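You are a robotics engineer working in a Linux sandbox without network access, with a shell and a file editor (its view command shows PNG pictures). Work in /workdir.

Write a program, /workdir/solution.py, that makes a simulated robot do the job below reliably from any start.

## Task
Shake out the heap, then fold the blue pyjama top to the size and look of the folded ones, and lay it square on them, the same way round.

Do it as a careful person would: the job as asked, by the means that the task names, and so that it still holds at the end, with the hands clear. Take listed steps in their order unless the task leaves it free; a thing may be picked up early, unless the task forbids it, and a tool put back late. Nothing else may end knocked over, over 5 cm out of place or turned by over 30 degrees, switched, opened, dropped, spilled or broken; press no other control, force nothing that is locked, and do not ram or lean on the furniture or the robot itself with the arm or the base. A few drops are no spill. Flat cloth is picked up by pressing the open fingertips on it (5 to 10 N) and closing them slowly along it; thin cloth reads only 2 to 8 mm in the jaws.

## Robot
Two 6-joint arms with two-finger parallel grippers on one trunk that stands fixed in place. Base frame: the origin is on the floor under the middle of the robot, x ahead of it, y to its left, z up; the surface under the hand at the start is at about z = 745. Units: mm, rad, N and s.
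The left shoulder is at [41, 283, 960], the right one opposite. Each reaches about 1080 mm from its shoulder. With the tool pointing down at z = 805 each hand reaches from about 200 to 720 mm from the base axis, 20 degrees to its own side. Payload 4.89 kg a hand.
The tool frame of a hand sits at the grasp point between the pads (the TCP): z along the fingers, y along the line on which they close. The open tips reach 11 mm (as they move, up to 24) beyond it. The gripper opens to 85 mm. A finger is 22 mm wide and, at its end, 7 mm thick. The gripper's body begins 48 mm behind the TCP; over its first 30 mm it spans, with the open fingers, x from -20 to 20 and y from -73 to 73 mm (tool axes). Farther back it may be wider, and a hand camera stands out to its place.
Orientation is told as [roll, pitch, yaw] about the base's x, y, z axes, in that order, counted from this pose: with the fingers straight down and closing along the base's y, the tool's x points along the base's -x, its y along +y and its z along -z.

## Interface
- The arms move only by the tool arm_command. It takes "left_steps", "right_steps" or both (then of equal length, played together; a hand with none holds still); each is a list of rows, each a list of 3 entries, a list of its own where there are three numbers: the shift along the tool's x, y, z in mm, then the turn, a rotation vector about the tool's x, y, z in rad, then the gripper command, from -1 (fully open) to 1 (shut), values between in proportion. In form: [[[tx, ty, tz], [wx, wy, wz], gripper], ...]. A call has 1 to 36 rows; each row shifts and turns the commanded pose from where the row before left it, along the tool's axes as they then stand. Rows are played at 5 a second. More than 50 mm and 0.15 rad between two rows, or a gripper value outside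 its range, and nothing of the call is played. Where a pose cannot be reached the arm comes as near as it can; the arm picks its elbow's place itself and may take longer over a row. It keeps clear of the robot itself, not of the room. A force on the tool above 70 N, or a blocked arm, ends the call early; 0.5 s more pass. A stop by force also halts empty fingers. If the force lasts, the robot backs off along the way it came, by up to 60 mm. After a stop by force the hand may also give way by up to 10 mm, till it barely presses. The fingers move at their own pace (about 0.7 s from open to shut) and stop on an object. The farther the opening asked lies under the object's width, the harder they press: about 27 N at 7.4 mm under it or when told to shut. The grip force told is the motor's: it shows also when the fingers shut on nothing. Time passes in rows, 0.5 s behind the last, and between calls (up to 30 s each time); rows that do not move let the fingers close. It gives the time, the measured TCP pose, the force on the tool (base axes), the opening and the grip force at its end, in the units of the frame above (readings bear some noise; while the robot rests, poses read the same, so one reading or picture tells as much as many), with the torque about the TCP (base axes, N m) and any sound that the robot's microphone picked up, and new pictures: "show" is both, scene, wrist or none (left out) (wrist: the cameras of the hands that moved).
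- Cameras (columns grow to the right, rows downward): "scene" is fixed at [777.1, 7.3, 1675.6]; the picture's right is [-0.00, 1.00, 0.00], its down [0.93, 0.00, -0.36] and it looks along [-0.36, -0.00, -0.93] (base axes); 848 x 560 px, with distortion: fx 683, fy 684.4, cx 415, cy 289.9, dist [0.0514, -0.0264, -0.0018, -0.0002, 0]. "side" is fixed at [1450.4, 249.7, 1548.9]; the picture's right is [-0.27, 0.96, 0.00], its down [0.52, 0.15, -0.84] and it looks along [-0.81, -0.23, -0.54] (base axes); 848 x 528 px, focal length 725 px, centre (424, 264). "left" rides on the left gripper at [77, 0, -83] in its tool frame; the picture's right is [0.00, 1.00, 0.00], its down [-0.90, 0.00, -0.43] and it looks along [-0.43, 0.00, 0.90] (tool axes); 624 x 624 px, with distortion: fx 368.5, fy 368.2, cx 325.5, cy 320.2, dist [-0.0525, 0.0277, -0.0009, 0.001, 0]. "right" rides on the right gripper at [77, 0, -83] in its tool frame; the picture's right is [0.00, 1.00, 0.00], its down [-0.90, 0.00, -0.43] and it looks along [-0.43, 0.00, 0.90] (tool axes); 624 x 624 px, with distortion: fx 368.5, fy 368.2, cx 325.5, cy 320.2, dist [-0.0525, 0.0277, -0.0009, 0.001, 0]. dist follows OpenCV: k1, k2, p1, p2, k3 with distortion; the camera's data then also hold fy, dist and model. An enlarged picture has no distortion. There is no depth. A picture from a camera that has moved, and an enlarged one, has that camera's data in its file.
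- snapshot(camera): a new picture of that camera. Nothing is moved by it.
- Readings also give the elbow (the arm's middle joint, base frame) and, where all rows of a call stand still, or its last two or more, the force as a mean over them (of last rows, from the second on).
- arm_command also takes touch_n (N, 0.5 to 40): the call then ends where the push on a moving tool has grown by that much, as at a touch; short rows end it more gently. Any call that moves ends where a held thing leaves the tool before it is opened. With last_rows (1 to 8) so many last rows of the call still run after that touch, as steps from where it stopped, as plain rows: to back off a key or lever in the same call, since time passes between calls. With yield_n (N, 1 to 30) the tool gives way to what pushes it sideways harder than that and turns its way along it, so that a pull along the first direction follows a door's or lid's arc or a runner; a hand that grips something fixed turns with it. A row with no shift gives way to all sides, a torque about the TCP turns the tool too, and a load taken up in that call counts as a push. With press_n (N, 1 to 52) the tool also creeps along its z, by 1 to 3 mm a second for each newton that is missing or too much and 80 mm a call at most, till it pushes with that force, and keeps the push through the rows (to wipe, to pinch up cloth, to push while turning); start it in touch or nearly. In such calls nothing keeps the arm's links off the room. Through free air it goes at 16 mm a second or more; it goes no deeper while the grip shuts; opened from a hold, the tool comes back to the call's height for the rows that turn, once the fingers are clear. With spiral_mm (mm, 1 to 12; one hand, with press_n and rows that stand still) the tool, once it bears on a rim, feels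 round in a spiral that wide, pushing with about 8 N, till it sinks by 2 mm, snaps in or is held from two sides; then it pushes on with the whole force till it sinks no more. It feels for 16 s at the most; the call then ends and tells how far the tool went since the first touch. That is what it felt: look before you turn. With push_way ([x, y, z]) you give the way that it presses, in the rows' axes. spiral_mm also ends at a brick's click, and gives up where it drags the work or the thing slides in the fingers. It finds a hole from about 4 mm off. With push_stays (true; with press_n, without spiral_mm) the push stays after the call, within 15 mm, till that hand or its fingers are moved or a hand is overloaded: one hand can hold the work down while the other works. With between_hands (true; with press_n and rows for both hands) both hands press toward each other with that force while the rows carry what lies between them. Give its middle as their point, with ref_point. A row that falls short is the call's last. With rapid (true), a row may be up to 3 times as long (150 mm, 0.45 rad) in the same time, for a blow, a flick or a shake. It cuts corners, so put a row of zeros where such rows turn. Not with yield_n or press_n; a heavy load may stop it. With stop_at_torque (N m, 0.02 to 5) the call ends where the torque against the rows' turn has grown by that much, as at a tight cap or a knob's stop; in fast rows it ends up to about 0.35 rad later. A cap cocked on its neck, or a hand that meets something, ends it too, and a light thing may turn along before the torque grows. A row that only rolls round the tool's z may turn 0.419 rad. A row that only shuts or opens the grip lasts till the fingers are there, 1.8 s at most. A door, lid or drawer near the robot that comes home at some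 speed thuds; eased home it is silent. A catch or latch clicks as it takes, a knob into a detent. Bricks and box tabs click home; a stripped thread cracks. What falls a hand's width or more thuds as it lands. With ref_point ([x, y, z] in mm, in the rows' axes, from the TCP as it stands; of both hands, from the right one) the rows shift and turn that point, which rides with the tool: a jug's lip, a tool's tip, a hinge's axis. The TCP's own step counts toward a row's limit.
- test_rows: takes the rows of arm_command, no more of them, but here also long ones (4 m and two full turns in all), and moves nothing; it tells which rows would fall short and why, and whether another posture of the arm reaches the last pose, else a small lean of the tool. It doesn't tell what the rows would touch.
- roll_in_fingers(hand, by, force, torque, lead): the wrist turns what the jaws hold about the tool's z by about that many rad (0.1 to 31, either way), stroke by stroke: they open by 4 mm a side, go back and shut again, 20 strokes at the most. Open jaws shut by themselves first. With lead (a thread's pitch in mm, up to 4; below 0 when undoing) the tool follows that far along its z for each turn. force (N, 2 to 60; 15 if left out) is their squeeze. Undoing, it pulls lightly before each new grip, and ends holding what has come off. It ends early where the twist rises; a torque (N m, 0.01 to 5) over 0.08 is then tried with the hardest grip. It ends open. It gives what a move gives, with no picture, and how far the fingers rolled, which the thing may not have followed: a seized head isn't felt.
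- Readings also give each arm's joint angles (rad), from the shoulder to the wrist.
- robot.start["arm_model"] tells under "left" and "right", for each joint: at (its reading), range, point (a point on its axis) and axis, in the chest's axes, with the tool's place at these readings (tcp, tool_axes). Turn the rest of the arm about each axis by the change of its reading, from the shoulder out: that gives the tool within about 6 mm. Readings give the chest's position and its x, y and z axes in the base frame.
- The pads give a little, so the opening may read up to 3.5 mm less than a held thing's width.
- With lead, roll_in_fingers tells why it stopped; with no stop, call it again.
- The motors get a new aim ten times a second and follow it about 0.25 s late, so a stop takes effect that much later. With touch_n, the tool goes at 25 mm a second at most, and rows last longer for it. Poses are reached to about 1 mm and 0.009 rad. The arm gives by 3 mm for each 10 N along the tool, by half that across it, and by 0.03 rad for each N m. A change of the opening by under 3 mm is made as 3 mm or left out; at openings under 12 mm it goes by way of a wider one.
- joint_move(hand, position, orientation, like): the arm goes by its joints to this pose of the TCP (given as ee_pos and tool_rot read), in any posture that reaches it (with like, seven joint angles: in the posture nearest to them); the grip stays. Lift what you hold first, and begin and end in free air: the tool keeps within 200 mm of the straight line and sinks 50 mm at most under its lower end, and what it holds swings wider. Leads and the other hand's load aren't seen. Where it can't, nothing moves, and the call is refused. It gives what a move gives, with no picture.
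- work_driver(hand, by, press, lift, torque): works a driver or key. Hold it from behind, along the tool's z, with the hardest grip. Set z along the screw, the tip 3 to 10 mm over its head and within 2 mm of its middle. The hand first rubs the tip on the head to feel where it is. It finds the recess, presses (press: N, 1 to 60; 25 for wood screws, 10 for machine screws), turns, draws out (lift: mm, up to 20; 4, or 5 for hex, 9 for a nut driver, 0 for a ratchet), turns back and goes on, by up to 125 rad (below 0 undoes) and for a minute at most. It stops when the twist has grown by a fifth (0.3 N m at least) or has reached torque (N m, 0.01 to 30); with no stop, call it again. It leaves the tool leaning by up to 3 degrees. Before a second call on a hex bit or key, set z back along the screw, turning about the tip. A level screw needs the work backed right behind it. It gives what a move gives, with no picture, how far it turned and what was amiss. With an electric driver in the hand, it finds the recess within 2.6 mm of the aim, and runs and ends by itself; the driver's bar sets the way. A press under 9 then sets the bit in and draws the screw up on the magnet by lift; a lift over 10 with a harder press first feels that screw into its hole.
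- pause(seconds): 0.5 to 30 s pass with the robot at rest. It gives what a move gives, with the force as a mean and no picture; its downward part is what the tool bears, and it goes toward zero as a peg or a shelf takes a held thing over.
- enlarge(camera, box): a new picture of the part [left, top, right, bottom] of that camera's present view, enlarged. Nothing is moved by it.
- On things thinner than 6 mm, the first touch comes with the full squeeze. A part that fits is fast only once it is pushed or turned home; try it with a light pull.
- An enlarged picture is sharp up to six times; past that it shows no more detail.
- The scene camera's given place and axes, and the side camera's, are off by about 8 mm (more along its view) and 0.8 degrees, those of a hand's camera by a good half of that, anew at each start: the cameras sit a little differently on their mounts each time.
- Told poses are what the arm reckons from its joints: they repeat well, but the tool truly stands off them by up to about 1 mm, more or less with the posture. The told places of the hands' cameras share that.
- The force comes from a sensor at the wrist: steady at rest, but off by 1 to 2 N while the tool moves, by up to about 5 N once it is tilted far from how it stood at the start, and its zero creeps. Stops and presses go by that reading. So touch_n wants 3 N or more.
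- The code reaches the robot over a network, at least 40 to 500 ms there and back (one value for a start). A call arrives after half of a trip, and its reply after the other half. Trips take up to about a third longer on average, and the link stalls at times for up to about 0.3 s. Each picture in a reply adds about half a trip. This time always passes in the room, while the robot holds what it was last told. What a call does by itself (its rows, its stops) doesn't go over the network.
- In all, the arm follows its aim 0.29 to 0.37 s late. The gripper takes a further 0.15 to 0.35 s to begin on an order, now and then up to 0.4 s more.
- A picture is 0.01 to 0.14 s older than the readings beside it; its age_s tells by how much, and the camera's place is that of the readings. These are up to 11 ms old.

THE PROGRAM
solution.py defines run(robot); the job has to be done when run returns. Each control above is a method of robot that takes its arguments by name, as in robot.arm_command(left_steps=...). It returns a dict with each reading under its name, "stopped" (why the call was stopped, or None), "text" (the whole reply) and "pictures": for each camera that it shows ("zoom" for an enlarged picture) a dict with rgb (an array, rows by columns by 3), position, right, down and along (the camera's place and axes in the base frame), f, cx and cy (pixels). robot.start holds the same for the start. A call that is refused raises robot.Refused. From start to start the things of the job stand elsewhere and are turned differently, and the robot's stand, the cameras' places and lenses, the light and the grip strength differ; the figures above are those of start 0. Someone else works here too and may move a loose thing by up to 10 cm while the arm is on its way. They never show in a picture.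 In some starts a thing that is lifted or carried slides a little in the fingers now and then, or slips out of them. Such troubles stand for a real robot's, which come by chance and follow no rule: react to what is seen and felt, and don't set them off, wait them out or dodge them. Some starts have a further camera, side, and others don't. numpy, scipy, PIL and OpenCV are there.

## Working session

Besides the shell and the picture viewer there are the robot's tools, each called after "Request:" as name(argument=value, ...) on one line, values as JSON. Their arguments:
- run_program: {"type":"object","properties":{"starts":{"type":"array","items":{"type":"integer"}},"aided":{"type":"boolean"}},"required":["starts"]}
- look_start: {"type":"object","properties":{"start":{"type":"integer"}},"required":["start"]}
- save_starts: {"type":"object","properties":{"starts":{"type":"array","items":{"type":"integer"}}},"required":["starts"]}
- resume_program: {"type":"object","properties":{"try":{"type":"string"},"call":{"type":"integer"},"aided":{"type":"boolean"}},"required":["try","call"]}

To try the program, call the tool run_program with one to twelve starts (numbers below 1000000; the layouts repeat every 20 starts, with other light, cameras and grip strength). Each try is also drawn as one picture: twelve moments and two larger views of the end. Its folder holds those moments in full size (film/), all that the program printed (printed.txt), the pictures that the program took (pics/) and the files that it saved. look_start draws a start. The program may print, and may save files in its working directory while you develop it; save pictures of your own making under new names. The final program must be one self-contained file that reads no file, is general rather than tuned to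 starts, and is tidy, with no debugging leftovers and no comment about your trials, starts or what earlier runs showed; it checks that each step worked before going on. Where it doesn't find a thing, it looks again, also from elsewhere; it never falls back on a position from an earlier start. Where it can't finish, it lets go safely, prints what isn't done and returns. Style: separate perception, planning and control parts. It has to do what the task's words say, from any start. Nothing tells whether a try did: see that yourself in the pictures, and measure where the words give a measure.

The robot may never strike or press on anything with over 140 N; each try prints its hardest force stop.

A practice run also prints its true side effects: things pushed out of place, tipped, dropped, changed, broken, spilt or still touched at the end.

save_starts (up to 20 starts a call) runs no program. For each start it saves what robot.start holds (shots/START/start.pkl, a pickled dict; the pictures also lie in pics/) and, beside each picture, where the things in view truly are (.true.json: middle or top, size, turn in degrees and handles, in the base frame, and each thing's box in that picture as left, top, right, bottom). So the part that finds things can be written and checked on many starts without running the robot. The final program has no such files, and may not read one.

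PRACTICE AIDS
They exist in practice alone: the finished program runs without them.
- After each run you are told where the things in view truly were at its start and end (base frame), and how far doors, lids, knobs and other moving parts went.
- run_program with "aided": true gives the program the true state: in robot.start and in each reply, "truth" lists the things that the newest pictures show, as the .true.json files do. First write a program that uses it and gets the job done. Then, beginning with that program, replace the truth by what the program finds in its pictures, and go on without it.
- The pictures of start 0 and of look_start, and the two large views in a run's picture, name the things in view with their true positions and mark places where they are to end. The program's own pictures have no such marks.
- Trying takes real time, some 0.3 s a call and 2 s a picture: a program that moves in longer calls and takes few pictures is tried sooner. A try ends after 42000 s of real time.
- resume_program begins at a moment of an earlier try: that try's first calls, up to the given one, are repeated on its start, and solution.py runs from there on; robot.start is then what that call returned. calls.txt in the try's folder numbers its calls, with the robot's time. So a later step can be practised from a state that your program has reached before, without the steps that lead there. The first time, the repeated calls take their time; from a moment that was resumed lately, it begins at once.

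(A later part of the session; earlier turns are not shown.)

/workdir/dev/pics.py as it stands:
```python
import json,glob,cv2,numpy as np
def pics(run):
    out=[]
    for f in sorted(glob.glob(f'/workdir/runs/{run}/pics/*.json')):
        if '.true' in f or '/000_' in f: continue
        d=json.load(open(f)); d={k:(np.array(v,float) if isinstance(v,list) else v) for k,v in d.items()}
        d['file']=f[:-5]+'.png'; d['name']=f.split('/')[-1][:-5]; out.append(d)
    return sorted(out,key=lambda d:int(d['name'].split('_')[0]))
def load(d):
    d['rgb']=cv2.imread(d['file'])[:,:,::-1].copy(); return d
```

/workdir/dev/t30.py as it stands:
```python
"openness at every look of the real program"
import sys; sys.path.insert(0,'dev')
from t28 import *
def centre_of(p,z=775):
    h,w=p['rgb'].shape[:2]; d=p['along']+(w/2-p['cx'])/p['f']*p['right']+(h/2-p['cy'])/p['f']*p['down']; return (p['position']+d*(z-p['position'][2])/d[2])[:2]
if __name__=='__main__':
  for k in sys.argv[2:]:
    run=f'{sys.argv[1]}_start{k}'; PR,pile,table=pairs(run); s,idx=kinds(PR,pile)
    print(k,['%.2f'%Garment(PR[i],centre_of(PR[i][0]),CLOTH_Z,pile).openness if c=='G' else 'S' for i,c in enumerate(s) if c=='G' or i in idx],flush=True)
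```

View /tmp/m1.png

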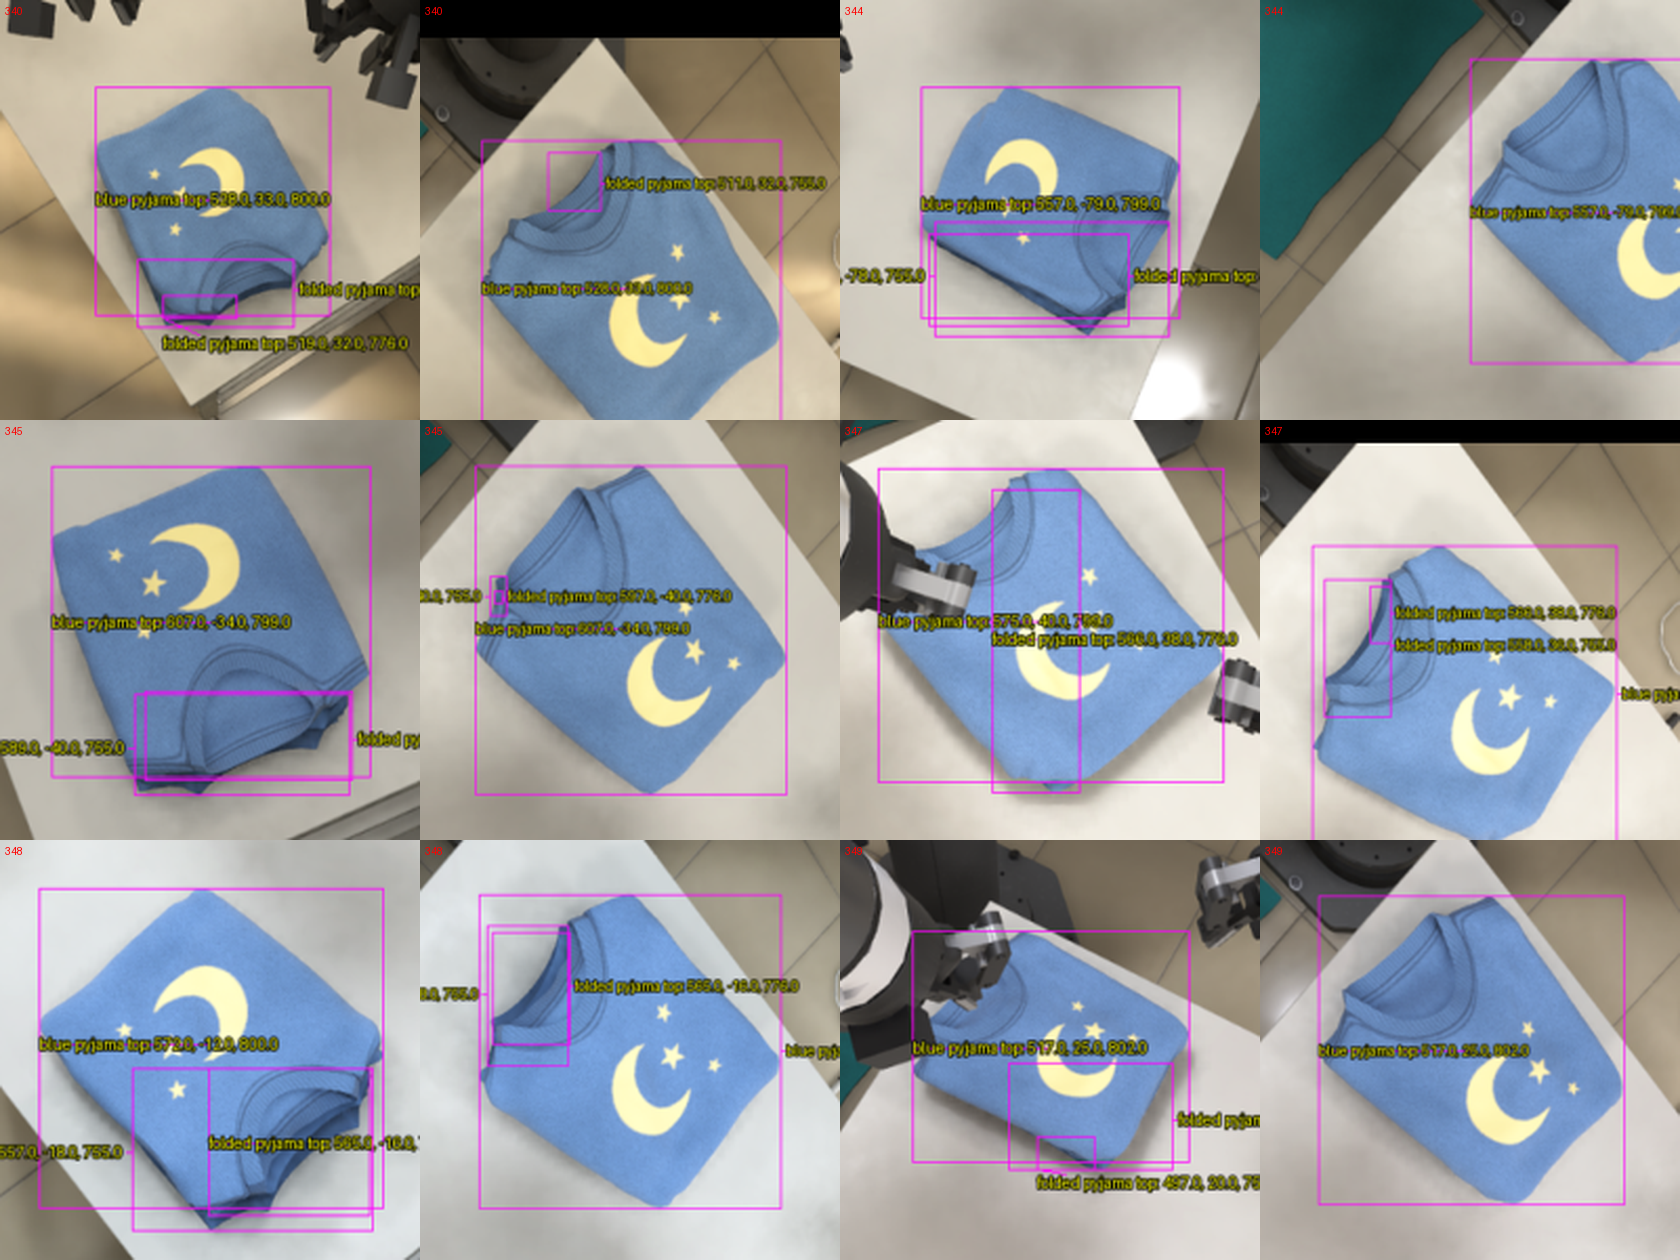

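View /tmp/m2.png

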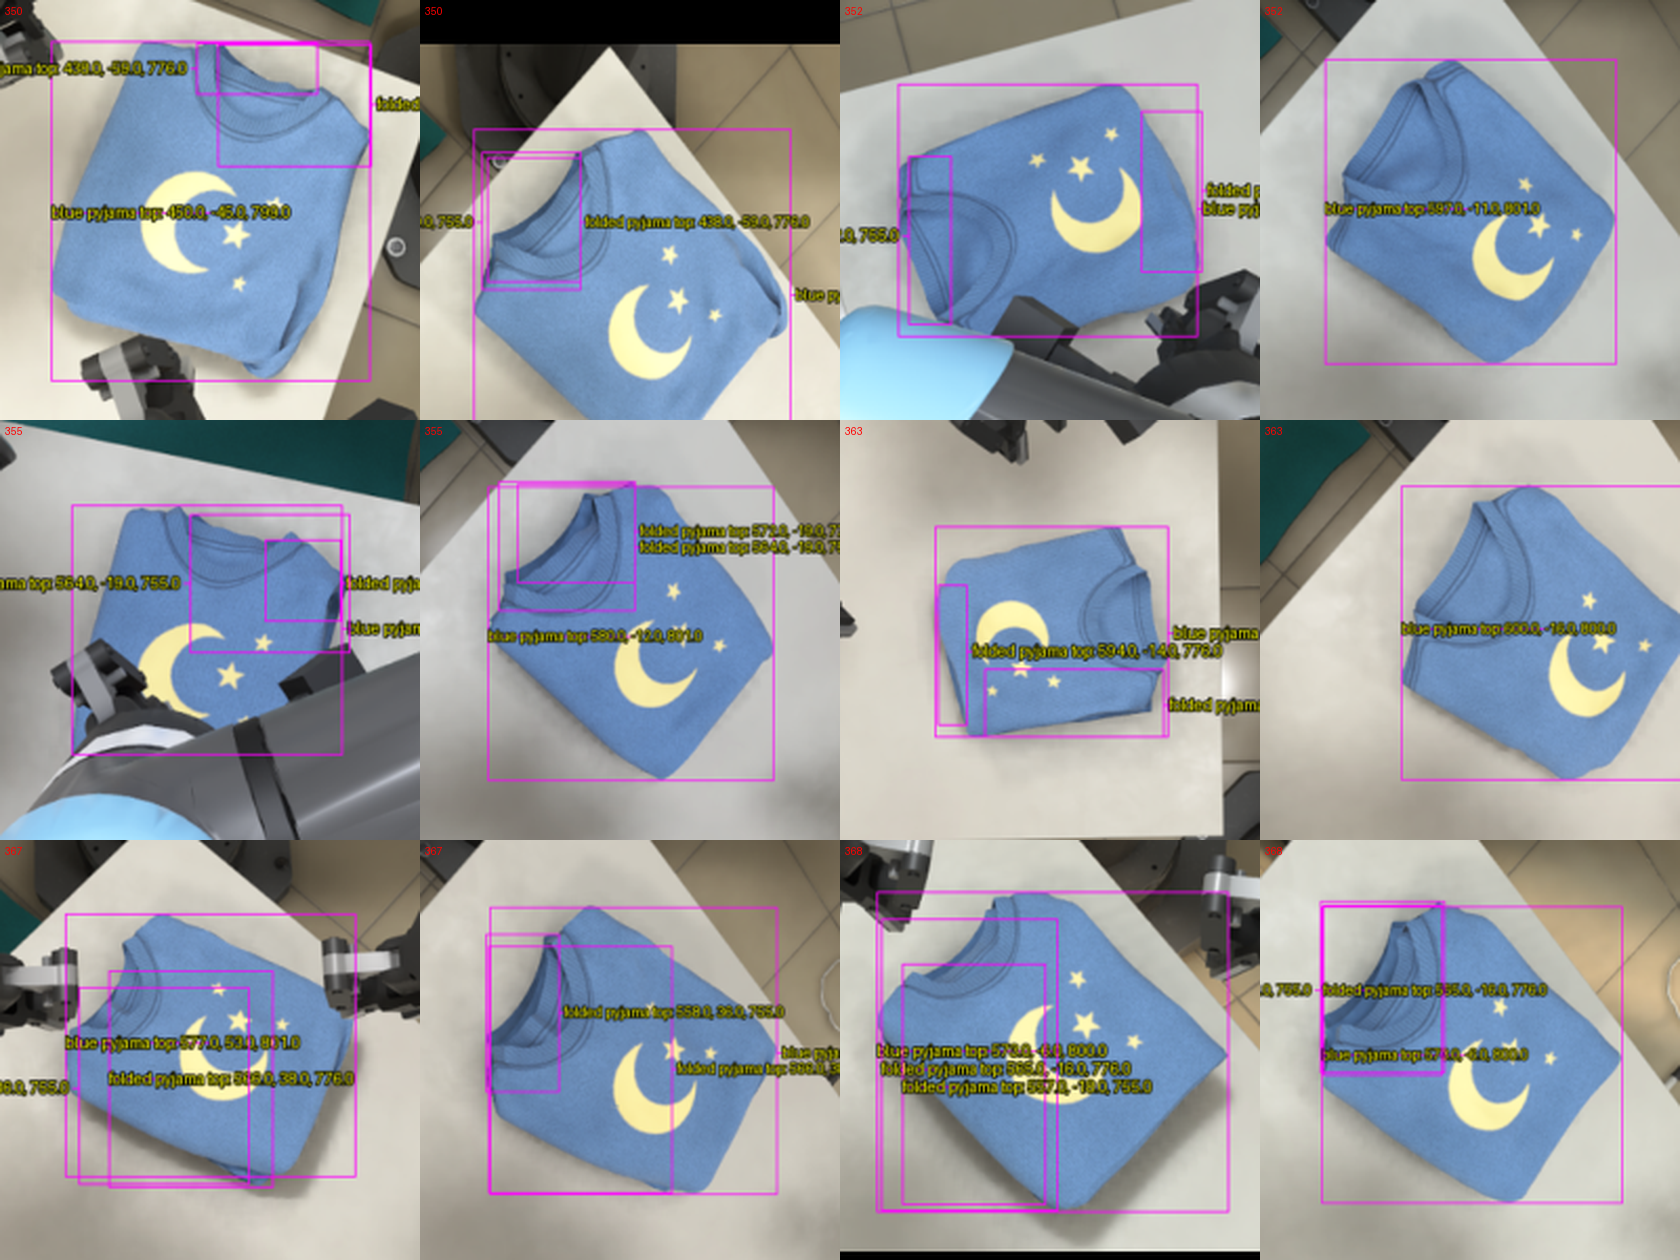

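Request:
run_program(starts=[370,371,373,374,376,377,378,379,381,382,386,389])

```text
start 370: the program ran to its end; ended at 173 s after 110 calls; force stops 0; side effects: none; picture: runs/030_start370/film.png
truly, at the start (base frame, mm): blue pyjama top middle [672.0, -277.0, 777.0], its own corners (two of the hem, then the upper outer ends) [[601.0, -227.0, 747.0], [669.0, -268.0, 746.0], [636.0, -380.0, 746.0], [684.0, -184.0, 746.0]], the middle of its top edge [716.0, -360.0, 747.0], 21% lying open; folded pyjama top middle [438.0, -58.0, 776.0], turned 134.0 degrees; folded pyjama top middle [430.0, -59.0, 755.0], turned 131.0 degrees
truly, at the end (base frame, mm): blue pyjama top middle [442.0, -53.0, 799.0], its own corners (two of the hem, then the upper outer ends) [[394.0, -103.0, 788.0], [348.0, -89.0, 788.0], [451.0, -101.0, 797.0], [402.0, -53.0, 788.0]], the middle of its top edge [344.0, -135.0, 788.0], 30% lying open; folded pyjama top middle [438.0, -58.0, 776.0], turned 134.0 degrees; folded pyjama top middle [430.0, -59.0, 755.0], turned 131.0 degrees
The top lies folded on the pile.

start 371: the program ran to its end; ended at 489 s after 241 calls; force stops 0; side effects: none; picture: runs/030_start371/film.png
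truly, at the start (base frame, mm): blue pyjama top middle [708.0, -236.0, 777.0], its own corners (two of the hem, then the upper outer ends) [[745.0, -212.0, 746.0], [724.0, -260.0, 747.0], [637.0, -324.0, 746.0], [696.0, -170.0, 746.0]], the middle of its top edge [681.0, -259.0, 789.0], 19% lying open; folded pyjama top middle [559.0, -13.0, 776.0], turned 153.0 degrees; folded pyjama top middle [551.0, -16.0, 755.0], turned 150.0 degrees
truly, at the end (base frame, mm): blue pyjama top middle [560.0, -12.0, 798.0], its own corners (two of the hem, then the upper outer ends) [[534.0, -110.0, 788.0], [476.0, -85.0, 788.0], [586.0, -40.0, 795.0], [538.0, -23.0, 787.0]], the middle of its top edge [503.0, -114.0, 805.0], 29% lying open; folded pyjama top middle [559.0, -13.0, 776.0], turned 153.0 degrees; folded pyjama top middle [551.0, -16.0, 755.0], turned 150.0 degrees
The top lies folded on the pile.

start 373: the program ran to its end; ended at 194 s after 108 calls; force stops 0; side effects: none; picture: runs/030_start373/film.png
truly, at the start (base frame, mm): blue pyjama top middle [707.0, -312.0, 777.0], its own corners (two of the hem, then the upper outer ends) [[637.0, -262.0, 747.0], [704.0, -304.0, 746.0], [672.0, -416.0, 746.0], [719.0, -220.0, 746.0]], the middle of its top edge [751.0, -395.0, 747.0], 21% lying open; folded pyjama top middle [536.0, -104.0, 776.0], turned 140.0 degrees; folded pyjama top middle [528.0, -106.0, 755.0], turned 138.0 degrees
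truly, at the end (base frame, mm): blue pyjama top middle [539.0, -95.0, 799.0], its own corners (two of the hem, then the upper outer ends) [[499.0, -196.0, 788.0], [483.0, -130.0, 791.0], [555.0, -108.0, 800.0], [498.0, -110.0, 788.0]], the middle of its top edge [454.0, -186.0, 789.0], 30% lying open; folded pyjama top middle [536.0, -104.0, 776.0], turned 140.0 degrees; folded pyjama top middle [528.0, -106.0, 755.0], turned 138.0 degrees
The top lies folded on the pile.

start 374: the program ran to its end; ended at 211 s after 110 calls; force stops 0; side effects: none; picture: runs/030_start374/film.png
truly, at the start (base frame, mm): blue pyjama top middle [743.0, -206.0, 777.0], its own corners (two of the hem, then the upper outer ends) [[672.0, -156.0, 747.0], [740.0, -198.0, 746.0], [707.0, -310.0, 746.0], [755.0, -114.0, 746.0]], the middle of its top edge [786.0, -289.0, 747.0], 21% lying open; folded pyjama top middle [526.0, 32.0, 776.0], turned 142.0 degrees; folded pyjama top middle [518.0, 31.0, 755.0], turned 139.0 degrees
truly, at the end (base frame, mm): blue pyjama top middle [541.0, 39.0, 802.0], its own corners (two of the hem, then the upper outer ends) [[494.0, -23.0, 797.0], [481.0, -9.0, 796.0], [545.0, -2.0, 804.0], [505.0, 37.0, 788.0]], the middle of its top edge [452.0, -55.0, 788.0], 29% lying open; folded pyjama top middle [526.0, 32.0, 776.0], turned 142.0 degrees; folded pyjama top middle [518.0, 31.0, 755.0], turned 139.0 degrees
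The top lies folded on the pile.

start 376: the program ran to its end; ended at 175 s after 110 calls; force stops 0; side effects: none; picture: runs/030_start376/film.png
truly, at the start (base frame, mm): blue pyjama top middle [778.0, -242.0, 777.0], its own corners (two of the hem, then the upper outer ends) [[707.0, -192.0, 747.0], [775.0, -233.0, 746.0], [742.0, -345.0, 746.0], [790.0, -149.0, 746.0]], the middle of its top edge [822.0, -325.0, 747.0], 21% lying open; folded pyjama top middle [607.0, -49.0, 776.0], turned 125.0 degrees; folded pyjama top middle [599.0, -48.0, 755.0], turned 122.0 degrees
truly, at the end (base frame, mm): blue pyjama top middle [616.0, -47.0, 801.0], its own corners (two of the hem, then the upper outer ends) [[547.0, -81.0, 788.0], [520.0, -73.0, 788.0], [619.0, -86.0, 805.0], [587.0, -35.0, 788.0]], the middle of its top edge [513.0, -110.0, 804.0], 27% lying open; folded pyjama top middle [607.0, -49.0, 776.0], turned 125.0 degrees; folded pyjama top middle [599.0, -48.0, 755.0], turned 122.0 degrees
The top lies folded on the pile.

start 377: the program ran to its end; ended at 204 s after 110 calls; force stops 0; side effects: none; picture: runs/030_start377/film.png
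truly, at the start (base frame, mm): blue pyjama top middle [743.0, -200.0, 777.0], its own corners (two of the hem, then the upper outer ends) [[781.0, -177.0, 746.0], [760.0, -225.0, 747.0], [672.0, -289.0, 746.0], [732.0, -135.0, 746.0]], the middle of its top edge [717.0, -223.0, 789.0], 19% lying open; folded pyjama top middle [558.0, 26.0, 776.0], turned 113.0 degrees; folded pyjama top middle [551.0, 29.0, 755.0], turned 110.0 degrees
truly, at the end (base frame, mm): blue pyjama top middle [555.0, 23.0, 800.0], its own corners (two of the hem, then the upper outer ends) [[488.0, 6.0, 788.0], [446.0, 40.0, 798.0], [555.0, -8.0, 799.0], [529.0, 42.0, 793.0]], the middle of its top edge [448.0, -29.0, 801.0], 28% lying open; folded pyjama top middle [558.0, 26.0, 776.0], turned 113.0 degrees; folded pyjama top middle [551.0, 29.0, 755.0], turned 110.0 degrees
The top lies folded on the pile.

start 378: the program ran to its end; ended at 386 s after 196 calls; force stops 0; side effects: none; picture: runs/030_start378/film.png
truly, at the start (base frame, mm): blue pyjama top middle [814.0, -271.0, 777.0], its own corners (two of the hem, then the upper outer ends) [[851.0, -247.0, 746.0], [830.0, -296.0, 747.0], [743.0, -359.0, 746.0], [802.0, -206.0, 746.0]], the middle of its top edge [788.0, -294.0, 789.0], 19% lying open; folded pyjama top middle [597.0, -28.0, 776.0], turned 142.0 degrees; folded pyjama top middle [589.0, -30.0, 755.0], turned 139.0 degrees
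truly, at the end (base frame, mm): blue pyjama top middle [602.0, -26.0, 799.0], its own corners (two of the hem, then the upper outer ends) [[563.0, -121.0, 788.0], [521.0, -75.0, 788.0], [622.0, -53.0, 801.0], [572.0, -33.0, 787.0]], the middle of its top edge [529.0, -120.0, 788.0], 28% lying open; folded pyjama top middle [597.0, -28.0, 776.0], turned 142.0 degrees; folded pyjama top middle [589.0, -30.0, 755.0], turned 139.0 degrees
The top lies folded on the pile.

start 379: the program ran to its end; ended at 833 s after 401 calls; force stops 0; side effects: none; picture: runs/030_start379/film.png
truly, at the start (base frame, mm): blue pyjama top middle [657.0, -294.0, 777.0], its own corners (two of the hem, then the upper outer ends) [[620.0, -318.0, 746.0], [640.0, -270.0, 747.0], [728.0, -206.0, 746.0], [669.0, -360.0, 746.0]], the middle of its top edge [683.0, -271.0, 789.0], 20% lying open; folded pyjama top middle [504.0, -80.0, 776.0], turned 156.0 degrees; folded pyjama top middle [497.0, -83.0, 755.0], turned 153.0 degrees
truly, at the end (base frame, mm): blue pyjama top middle [503.0, -78.0, 800.0], its own corners (two of the hem, then the upper outer ends) [[487.0, -153.0, 791.0], [416.0, -147.0, 794.0], [503.0, -93.0, 795.0], [468.0, -85.0, 788.0]], the middle of its top edge [455.0, -182.0, 798.0], 28% lying open; folded pyjama top middle [504.0, -80.0, 776.0], turned 156.0 degrees; folded pyjama top middle [497.0, -83.0, 755.0], turned 153.0 degrees
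Looking again, as it sticks out over the pile
Looking again, as the front is wrinkled or its collar is bent under
The top lies folded on the pile.

start 381: the program ran to its end; ended at 194 s after 110 calls; force stops 0; side effects: none; picture: runs/030_start381/film.png
truly, at the start (base frame, mm): blue pyjama top middle [743.0, -206.0, 777.0], its own corners (two of the hem, then the upper outer ends) [[672.0, -156.0, 747.0], [740.0, -198.0, 746.0], [707.0, -310.0, 746.0], [755.0, -114.0, 746.0]], the middle of its top edge [786.0, -289.0, 747.0], 21% lying open; folded pyjama top middle [581.0, -45.0, 776.0], turned 123.0 degrees; folded pyjama top middle [573.0, -43.0, 755.0], turned 120.0 degrees
truly, at the end (base frame, mm): blue pyjama top middle [587.0, -43.0, 800.0], its own corners (two of the hem, then the upper outer ends) [[526.0, -90.0, 788.0], [495.0, -59.0, 788.0], [589.0, -76.0, 802.0], [554.0, -43.0, 788.0]], the middle of its top edge [482.0, -102.0, 787.0], 29% lying open; folded pyjama top middle [581.0, -45.0, 776.0], turned 123.0 degrees; folded pyjama top middle [573.0, -43.0, 755.0], turned 120.0 degrees
The top lies folded on the pile.

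start 382: the program ran to its end; ended at 174 s after 110 calls; force stops 0; side effects: none; picture: runs/030_start382/film.png
truly, at the start (base frame, mm): blue pyjama top middle [743.0, -206.0, 777.0], its own corners (two of the hem, then the upper outer ends) [[672.0, -156.0, 747.0], [740.0, -198.0, 746.0], [707.0, -310.0, 746.0], [755.0, -114.0, 746.0]], the middle of its top edge [786.0, -289.0, 747.0], 21% lying open; folded pyjama top middle [544.0, 21.0, 776.0], turned 143.0 degrees; folded pyjama top middle [536.0, 20.0, 755.0], turned 140.0 degrees
truly, at the end (base frame, mm): blue pyjama top middle [547.0, 23.0, 799.0], its own corners (two of the hem, then the upper outer ends) [[508.0, -83.0, 788.0], [458.0, -15.0, 798.0], [571.0, -8.0, 796.0], [521.0, 20.0, 788.0]], the middle of its top edge [467.0, -62.0, 794.0], 28% lying open; folded pyjama top middle [544.0, 21.0, 776.0], turned 143.0 degrees; folded pyjama top middle [536.0, 20.0, 755.0], turned 140.0 degrees
The top lies folded on the pile.

start 386: the program ran to its end; ended at 214 s after 110 calls; force stops 0; side effects: none; picture: runs/030_start386/film.png
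truly, at the start (base frame, mm): blue pyjama top middle [743.0, -206.0, 777.0], its own corners (two of the hem, then the upper outer ends) [[672.0, -156.0, 747.0], [740.0, -198.0, 746.0], [707.0, -310.0, 746.0], [755.0, -114.0, 746.0]], the middle of its top edge [786.0, -289.0, 747.0], 21% lying open; folded pyjama top middle [559.0, 8.0, 776.0], turned 125.0 degrees; folded pyjama top middle [550.0, 9.0, 755.0], turned 122.0 degrees
truly, at the end (base frame, mm): blue pyjama top middle [566.0, 7.0, 799.0], its own corners (two of the hem, then the upper outer ends) [[505.0, -42.0, 788.0], [475.0, -19.0, 791.0], [572.0, -36.0, 800.0], [537.0, 14.0, 793.0]], the middle of its top edge [463.0, -57.0, 794.0], 28% lying open; folded pyjama top middle [559.0, 8.0, 776.0], turned 125.0 degrees; folded pyjama top middle [550.0, 9.0, 755.0], turned 122.0 degrees
The top lies folded on the pile.

start 389: the program ran to its end; ended at 439 s after 246 calls; force stops 0; side effects: none; picture: runs/030_start389/film.png
truly, at the start (base frame, mm): blue pyjama top middle [727.0, -224.0, 777.0], its own corners (two of the hem, then the upper outer ends) [[690.0, -248.0, 746.0], [711.0, -199.0, 747.0], [799.0, -135.0, 746.0], [739.0, -289.0, 746.0]], the middle of its top edge [754.0, -201.0, 789.0], 20% lying open; folded pyjama top middle [505.0, 20.0, 776.0], turned 134.0 degrees; folded pyjama top middle [497.0, 20.0, 755.0], turned 131.0 degrees
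truly, at the end (base frame, mm): blue pyjama top middle [504.0, 24.0, 799.0], its own corners (two of the hem, then the upper outer ends) [[444.0, -15.0, 788.0], [397.0, -13.0, 788.0], [519.0, -7.0, 800.0], [477.0, 29.0, 788.0]], the middle of its top edge [422.0, -66.0, 798.0], 27% lying open; folded pyjama top middle [506.0, 20.0, 776.0], turned 134.0 degrees; folded pyjama top middle [497.0, 20.0, 755.0], turned 131.0 degrees
The top lies folded on the pile.
```

```bash
cd /workdir; cat src/*.py | diff - solution.py && echo same; ls runs/030_start370 runs/030_start389; ls runs/030_start370/pics | wc -l; python3 dev/t27.py 030 370 371 373 374 376 377 378 379 381 382 386 389
```

```text
same
runs/030_start370:
calls.txt
film
film.png
pics
printed.txt
solution.py

runs/030_start389:
calls.txt
film
film.png
pics
printed.txt
solution.py
100
370 9 neck 1.00 pleats 0 over 10.1 | beyond true box 5; outline along -120..114 across -89..98; print at [-108.    9.] turn 0.1; pile [4. 0.] 216x182
371 21 neck 1.00 pleats 0 over 8.3 | beyond true box 4; outline along -119..107 across -94..98; print at [-91.  12.] turn -1.2; pile [4. 1.] 217x183
373 9 neck 1.00 pleats 0 over 13.4 | beyond true box 10; outline along -114..122 across -92..105; print at [-100.    7.] turn -1.9; pile [6. 1.] 213x180
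374 9 neck 1.00 pleats 0 over 5.9 | beyond true box 3; outline along -104..118 across -96..91; print at [-96.  -1.] turn 0.7; pile [ 6. -2.] 212x178
376 9 neck 1.00 pleats 0 over 3.9 | beyond true box -0; outline along -109..114 across -91..92; print at [-89.   5.] turn 1.4; pile [3. 0.] 214x179
377 9 neck 1.00 pleats 0 over 8.9 | beyond true box 7; outline along -122..105 across -92..89; print at [-102.   -5.] turn 0.7; pile [ 2. -1.] 218x180
378 17 neck 1.00 pleats 0 over 5.3 | beyond true box 1; outline along -114..104 across -96..89; print at [-102.    3.] turn -0.5; pile [ 1. -3.] 212x174
379 37 neck 0.89 pleats 0 over 8.3 | beyond true box 2; outline along -112..104 across -97..95; print at [-92.   6.] turn -3.2; pile [ 3. -3.] 212x180
381 9 neck 1.00 pleats 0 over 5.7 | beyond true box 1; outline along -113..116 across -93..94; print at [-104.    2.] turn -0.6; pile [ 4. -1.] 216x179
382 9 neck 1.00 pleats 0 over 7.3 | beyond true box 2; outline along -112..107 across -93..97; print at [-95.  10.] turn -1.1; pile [5. 0.] 214x180
386 9 neck 1.00 pleats 0 over 7.3 | beyond true box 3; outline along -118..107 across -96..90; print at [-102.    4.] turn -0.3; pile [ 3. -2.] 214x179
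389 21 neck 1.00 pleats 0 over 6.4 | beyond true box 2; outline along -116..106 across -87..95; print at [-99.   7.] turn -1.2; pile [ 3. -0.] 214x178
```

```bash
cd /workdir; python3 dev/t32.py 030 1 370 371 373 374 376 377 378 379 381 382 386 389 && echo ok; cat dev/t32.py; cat dev/t28.py
```

```text
ok
import sys; sys.path.insert(0,'dev')
from t27 import *
ims=[]
for k in sys.argv[3:]:
    run=f'{sys.argv[1]}_start{k}'; PR,pile,table=pairs(run); ims.append(draw_stack(run,PR[-1],k,int(sys.argv[2])))
sheet(ims,4)
"rejected and final stackings, both cameras"
import sys; sys.path.insert(0,'dev')
from t27 import *
def kinds(PR,pile):
    def centre(p):
        h,w=p['rgb'].shape[:2]; d=p['along']+(w/2-p['cx'])/p['f']*p['right']+(h/2-p['cy'])/p['f']*p['down']; return (p['position']+d*(790-p['position'][2])/d[2])[:2]
    s=''.join('P' if length(centre(pr[0])-pile.origin)<90 else 'G' for pr in PR)
    return s,[i for i in range(len(s)) if s[i:i+3]=='PPP' and s[i-1]=='G' or i==len(s)-1]
if __name__=='__main__':
    ims=[]
    for k in sys.argv[2:]:
        only=k.endswith('r'); k=k.rstrip('r'); run=f'{sys.argv[1]}_start{k}'; PR,pile,table=pairs(run); s,idx=kinds(PR,pile)
        for i in idx[:-1] if only else idx[-1:]:
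            print(k,s,i,numbers(run,PR[i],pile)); ims+=[draw_stack(run,PR[i],f'{k} {"rejected" if only else "final"} cam{c}',c) for c in(0,1)]
    sheet(ims,4)
```

View /tmp/m.png

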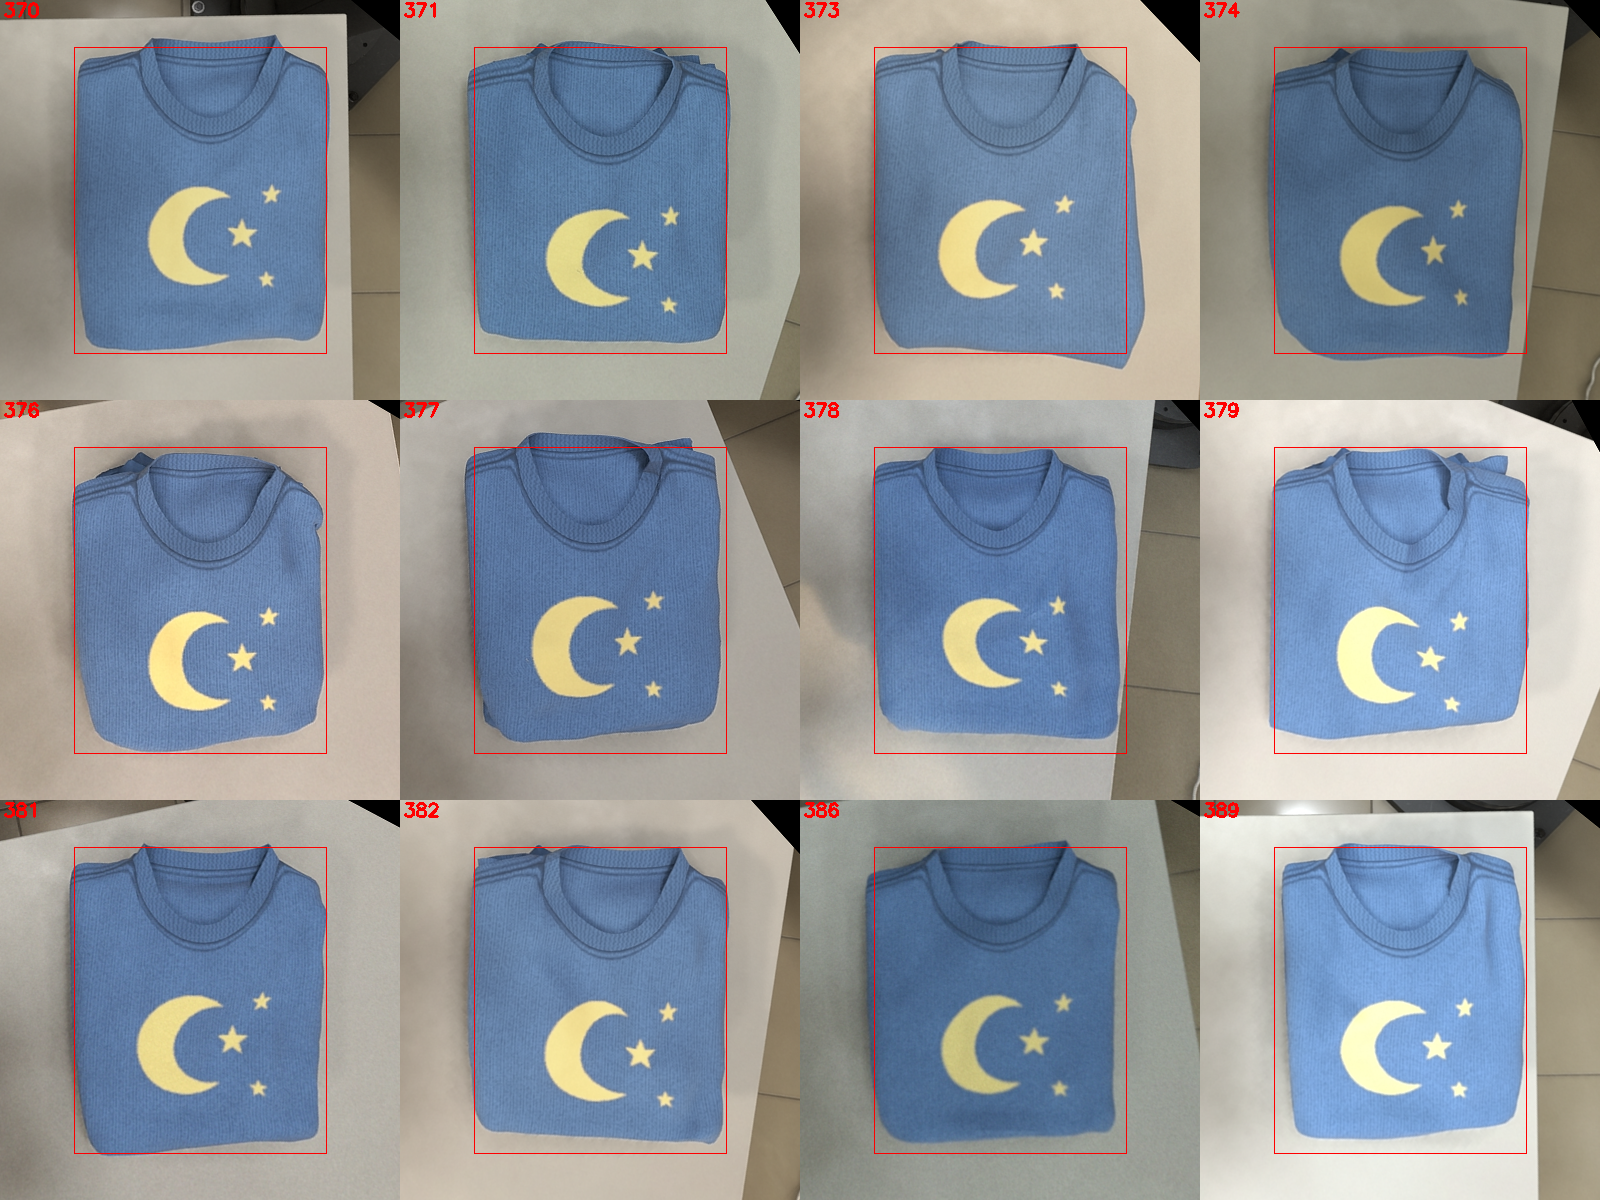

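```bash
cd /workdir; cat dev/t33.py; python3 dev/t33.py 030 370 371 373 374 376 377 378 379 381 382 386 389; grep -i -h "slip\|force\|drop\|fell\|thud" runs/030_*/printed.txt | head; grep -c "" runs/030_start379/calls.txt; grep -i "left the\|leaves\|slip\|thud\|stopp" runs/030_*/calls.txt runs/029_*/calls.txt | head -20; head -5 runs/030_start379/calls.txt; python3 dev/t28.py 030 373 377 379 382 376 379r && echo ok
```

```text
"cache all stackings of the real program: (name, half garment pictures, stack pictures, pile)"
import sys; sys.path.insert(0,'dev')
from t30 import *
import glob
def stackings(*batches):
    for b in batches:
      for run in sorted(x.split('/')[-1] for x in glob.glob(f'/workdir/runs/{b}_start*')):
        f=f'/tmp/st_{run}.pkl'
        if not os.path.exists(f):
            PR,pile,table=pairs(run); s,idx=kinds(PR,pile); pickle.dump([(i,PR[i-1],PR[i],vars(pile)) for i in idx],open(f,'wb'))
        for i,half,st,pile in pickle.load(open(f,'rb')): yield run,i,half,st,Box(**pile)
def wings(view,frame):
    out=[]
    for side in(-1,1):
        ac=side*np.arange(25,51,5.); P=np.stack([62-ac**2/80,ac],-1)
        shifts=np.array(list(product(np.arange(-12.,13),np.arange(-10.,11,2))))[:,None]
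        out.append(view.line_strength(frame.point(*np.moveaxis(P+shifts,-1,0)),heading(frame.axis+np.degrees(np.arctan(ac/40)))).mean(1).max())
    return out
if __name__=='__main__':
  for run,i,half,st,pile in stackings(*sys.argv[1:]):
    h=Garment(half,centre_of(half[0]),TABLE_Z+16,pile); front=wrap(h.front.frame.axis)<90; t=measure_half_fold(h,front)
    g=Garment(st,pile.origin,pile.top+28); S=g.front; a,c=S.frame.local(S.outline).T; ha,hc=h.front.frame.local(h.front.outline).T
    w=np.max([wings(v,find_print(v,m) or S.frame) for v,m in zip(g.views,g.masks)],0)
    print(run[9:],i,'F' if front else 'B','fold %.0f collar %.0f seen %.0f'%(t.fold,t.collar,ha[abs(hc)<65].min()),'| half L %.0f'%(ha[(hc<-65)&(hc>-110)].min()-t.collar),'| shoulders L %.0f R %.0f'%tuple(a[(s*c>62)&(s*c<85)].min()-t.collar for s in(-1,1)),'wings',w.round(2),flush=True)
370 8 B fold 218 collar -15 seen -15 | half L 15 | shoulders L 17 R 14 wings [1. 1.]
371 20 B fold 197 collar -30 seen -30 | half L 12 | shoulders L 16 R 20 wings [1. 1.]
373 8 B fold 209 collar -21 seen -21 | half L 10 | shoulders L 19 R 20 wings [1. 1.]
374 8 B fold 210 collar -20 seen -20 | half L 13 | shoulders L 23 R 25 wings [1. 1.]
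376 8 B fold 197 collar -19 seen -19 | half L 10 | shoulders L 16 R 16 wings [1. 1.]
377 8 B fold 203 collar -24 seen -24 | half L 14 | shoulders L 16 R 8 wings [1. 1.]
378 16 B fold 203 collar -18 seen -18 | half L 12 | shoulders L 16 R 25 wings [1. 1.]
379 18 F fold 228 collar 0 seen 6 | half L 21 | shoulders L 16 R 14 wings [1. 1.]
379 36 B fold 190 collar -25 seen -25 | half L 16 | shoulders L 22 R 8 wings [1.   0.83]
381 8 B fold 213 collar -16 seen -16 | half L 13 | shoulders L 20 R 18 wings [1. 1.]
382 8 B fold 196 collar -16 seen -16 | half L -1 | shoulders L 9 R 16 wings [1. 1.]
386 8 B fold 203 collar -17 seen -17 | half L 15 | shoulders L 22 R 17 wings [1. 1.]
389 20 B fold 203 collar -20 seen -20 | half L 14 | shoulders L 15 R 10 wings [1. 1.]
401
1 2.7 s arm_command
2 3.0 s snapshot
3 3.6 s snapshot
4 6.0 s arm_command
5 6.4 s snapshot
373 PGPGPGPGP 8 neck 1.00 pleats 0 over 13.4 | beyond true box 10; outline along -114..122 across -92..105; print at [-100.    7.] turn -1.9; pile [6. 1.] 213x180
377 PGPGPGPGP 8 neck 1.00 pleats 0 over 8.9 | beyond true box 7; outline along -122..105 across -92..89; print at [-102.   -5.] turn 0.7; pile [ 2. -1.] 218x180
379 PGPGPGPGPGPGPGPGPGPPPGPGPGPGPGPGPGPGP 36 neck 0.89 pleats 0 over 8.3 | beyond true box 2; outline along -112..104 across -97..95; print at [-92.   6.] turn -3.2; pile [ 3. -3.] 212x180
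382 PGPGPGPGP 8 neck 1.00 pleats 0 over 7.3 | beyond true box 2; outline along -112..107 across -93..97; print at [-95.  10.] turn -1.1; pile [5. 0.] 214x180
376 PGPGPGPGP 8 neck 1.00 pleats 0 over 3.9 | beyond true box -0; outline along -109..114 across -91..92; print at [-89.   5.] turn 1.4; pile [3. 0.] 214x179
379 PGPGPGPGPGPGPGPGPGPPPGPGPGPGPGPGPGPGP 18 neck 1.00 pleats 0 over 18.6 | beyond true box 17; outline along -103..116 across -112..88; print at [-109.   -7.] turn 3.9; pile [ 3. -3.] 212x180
ok
```

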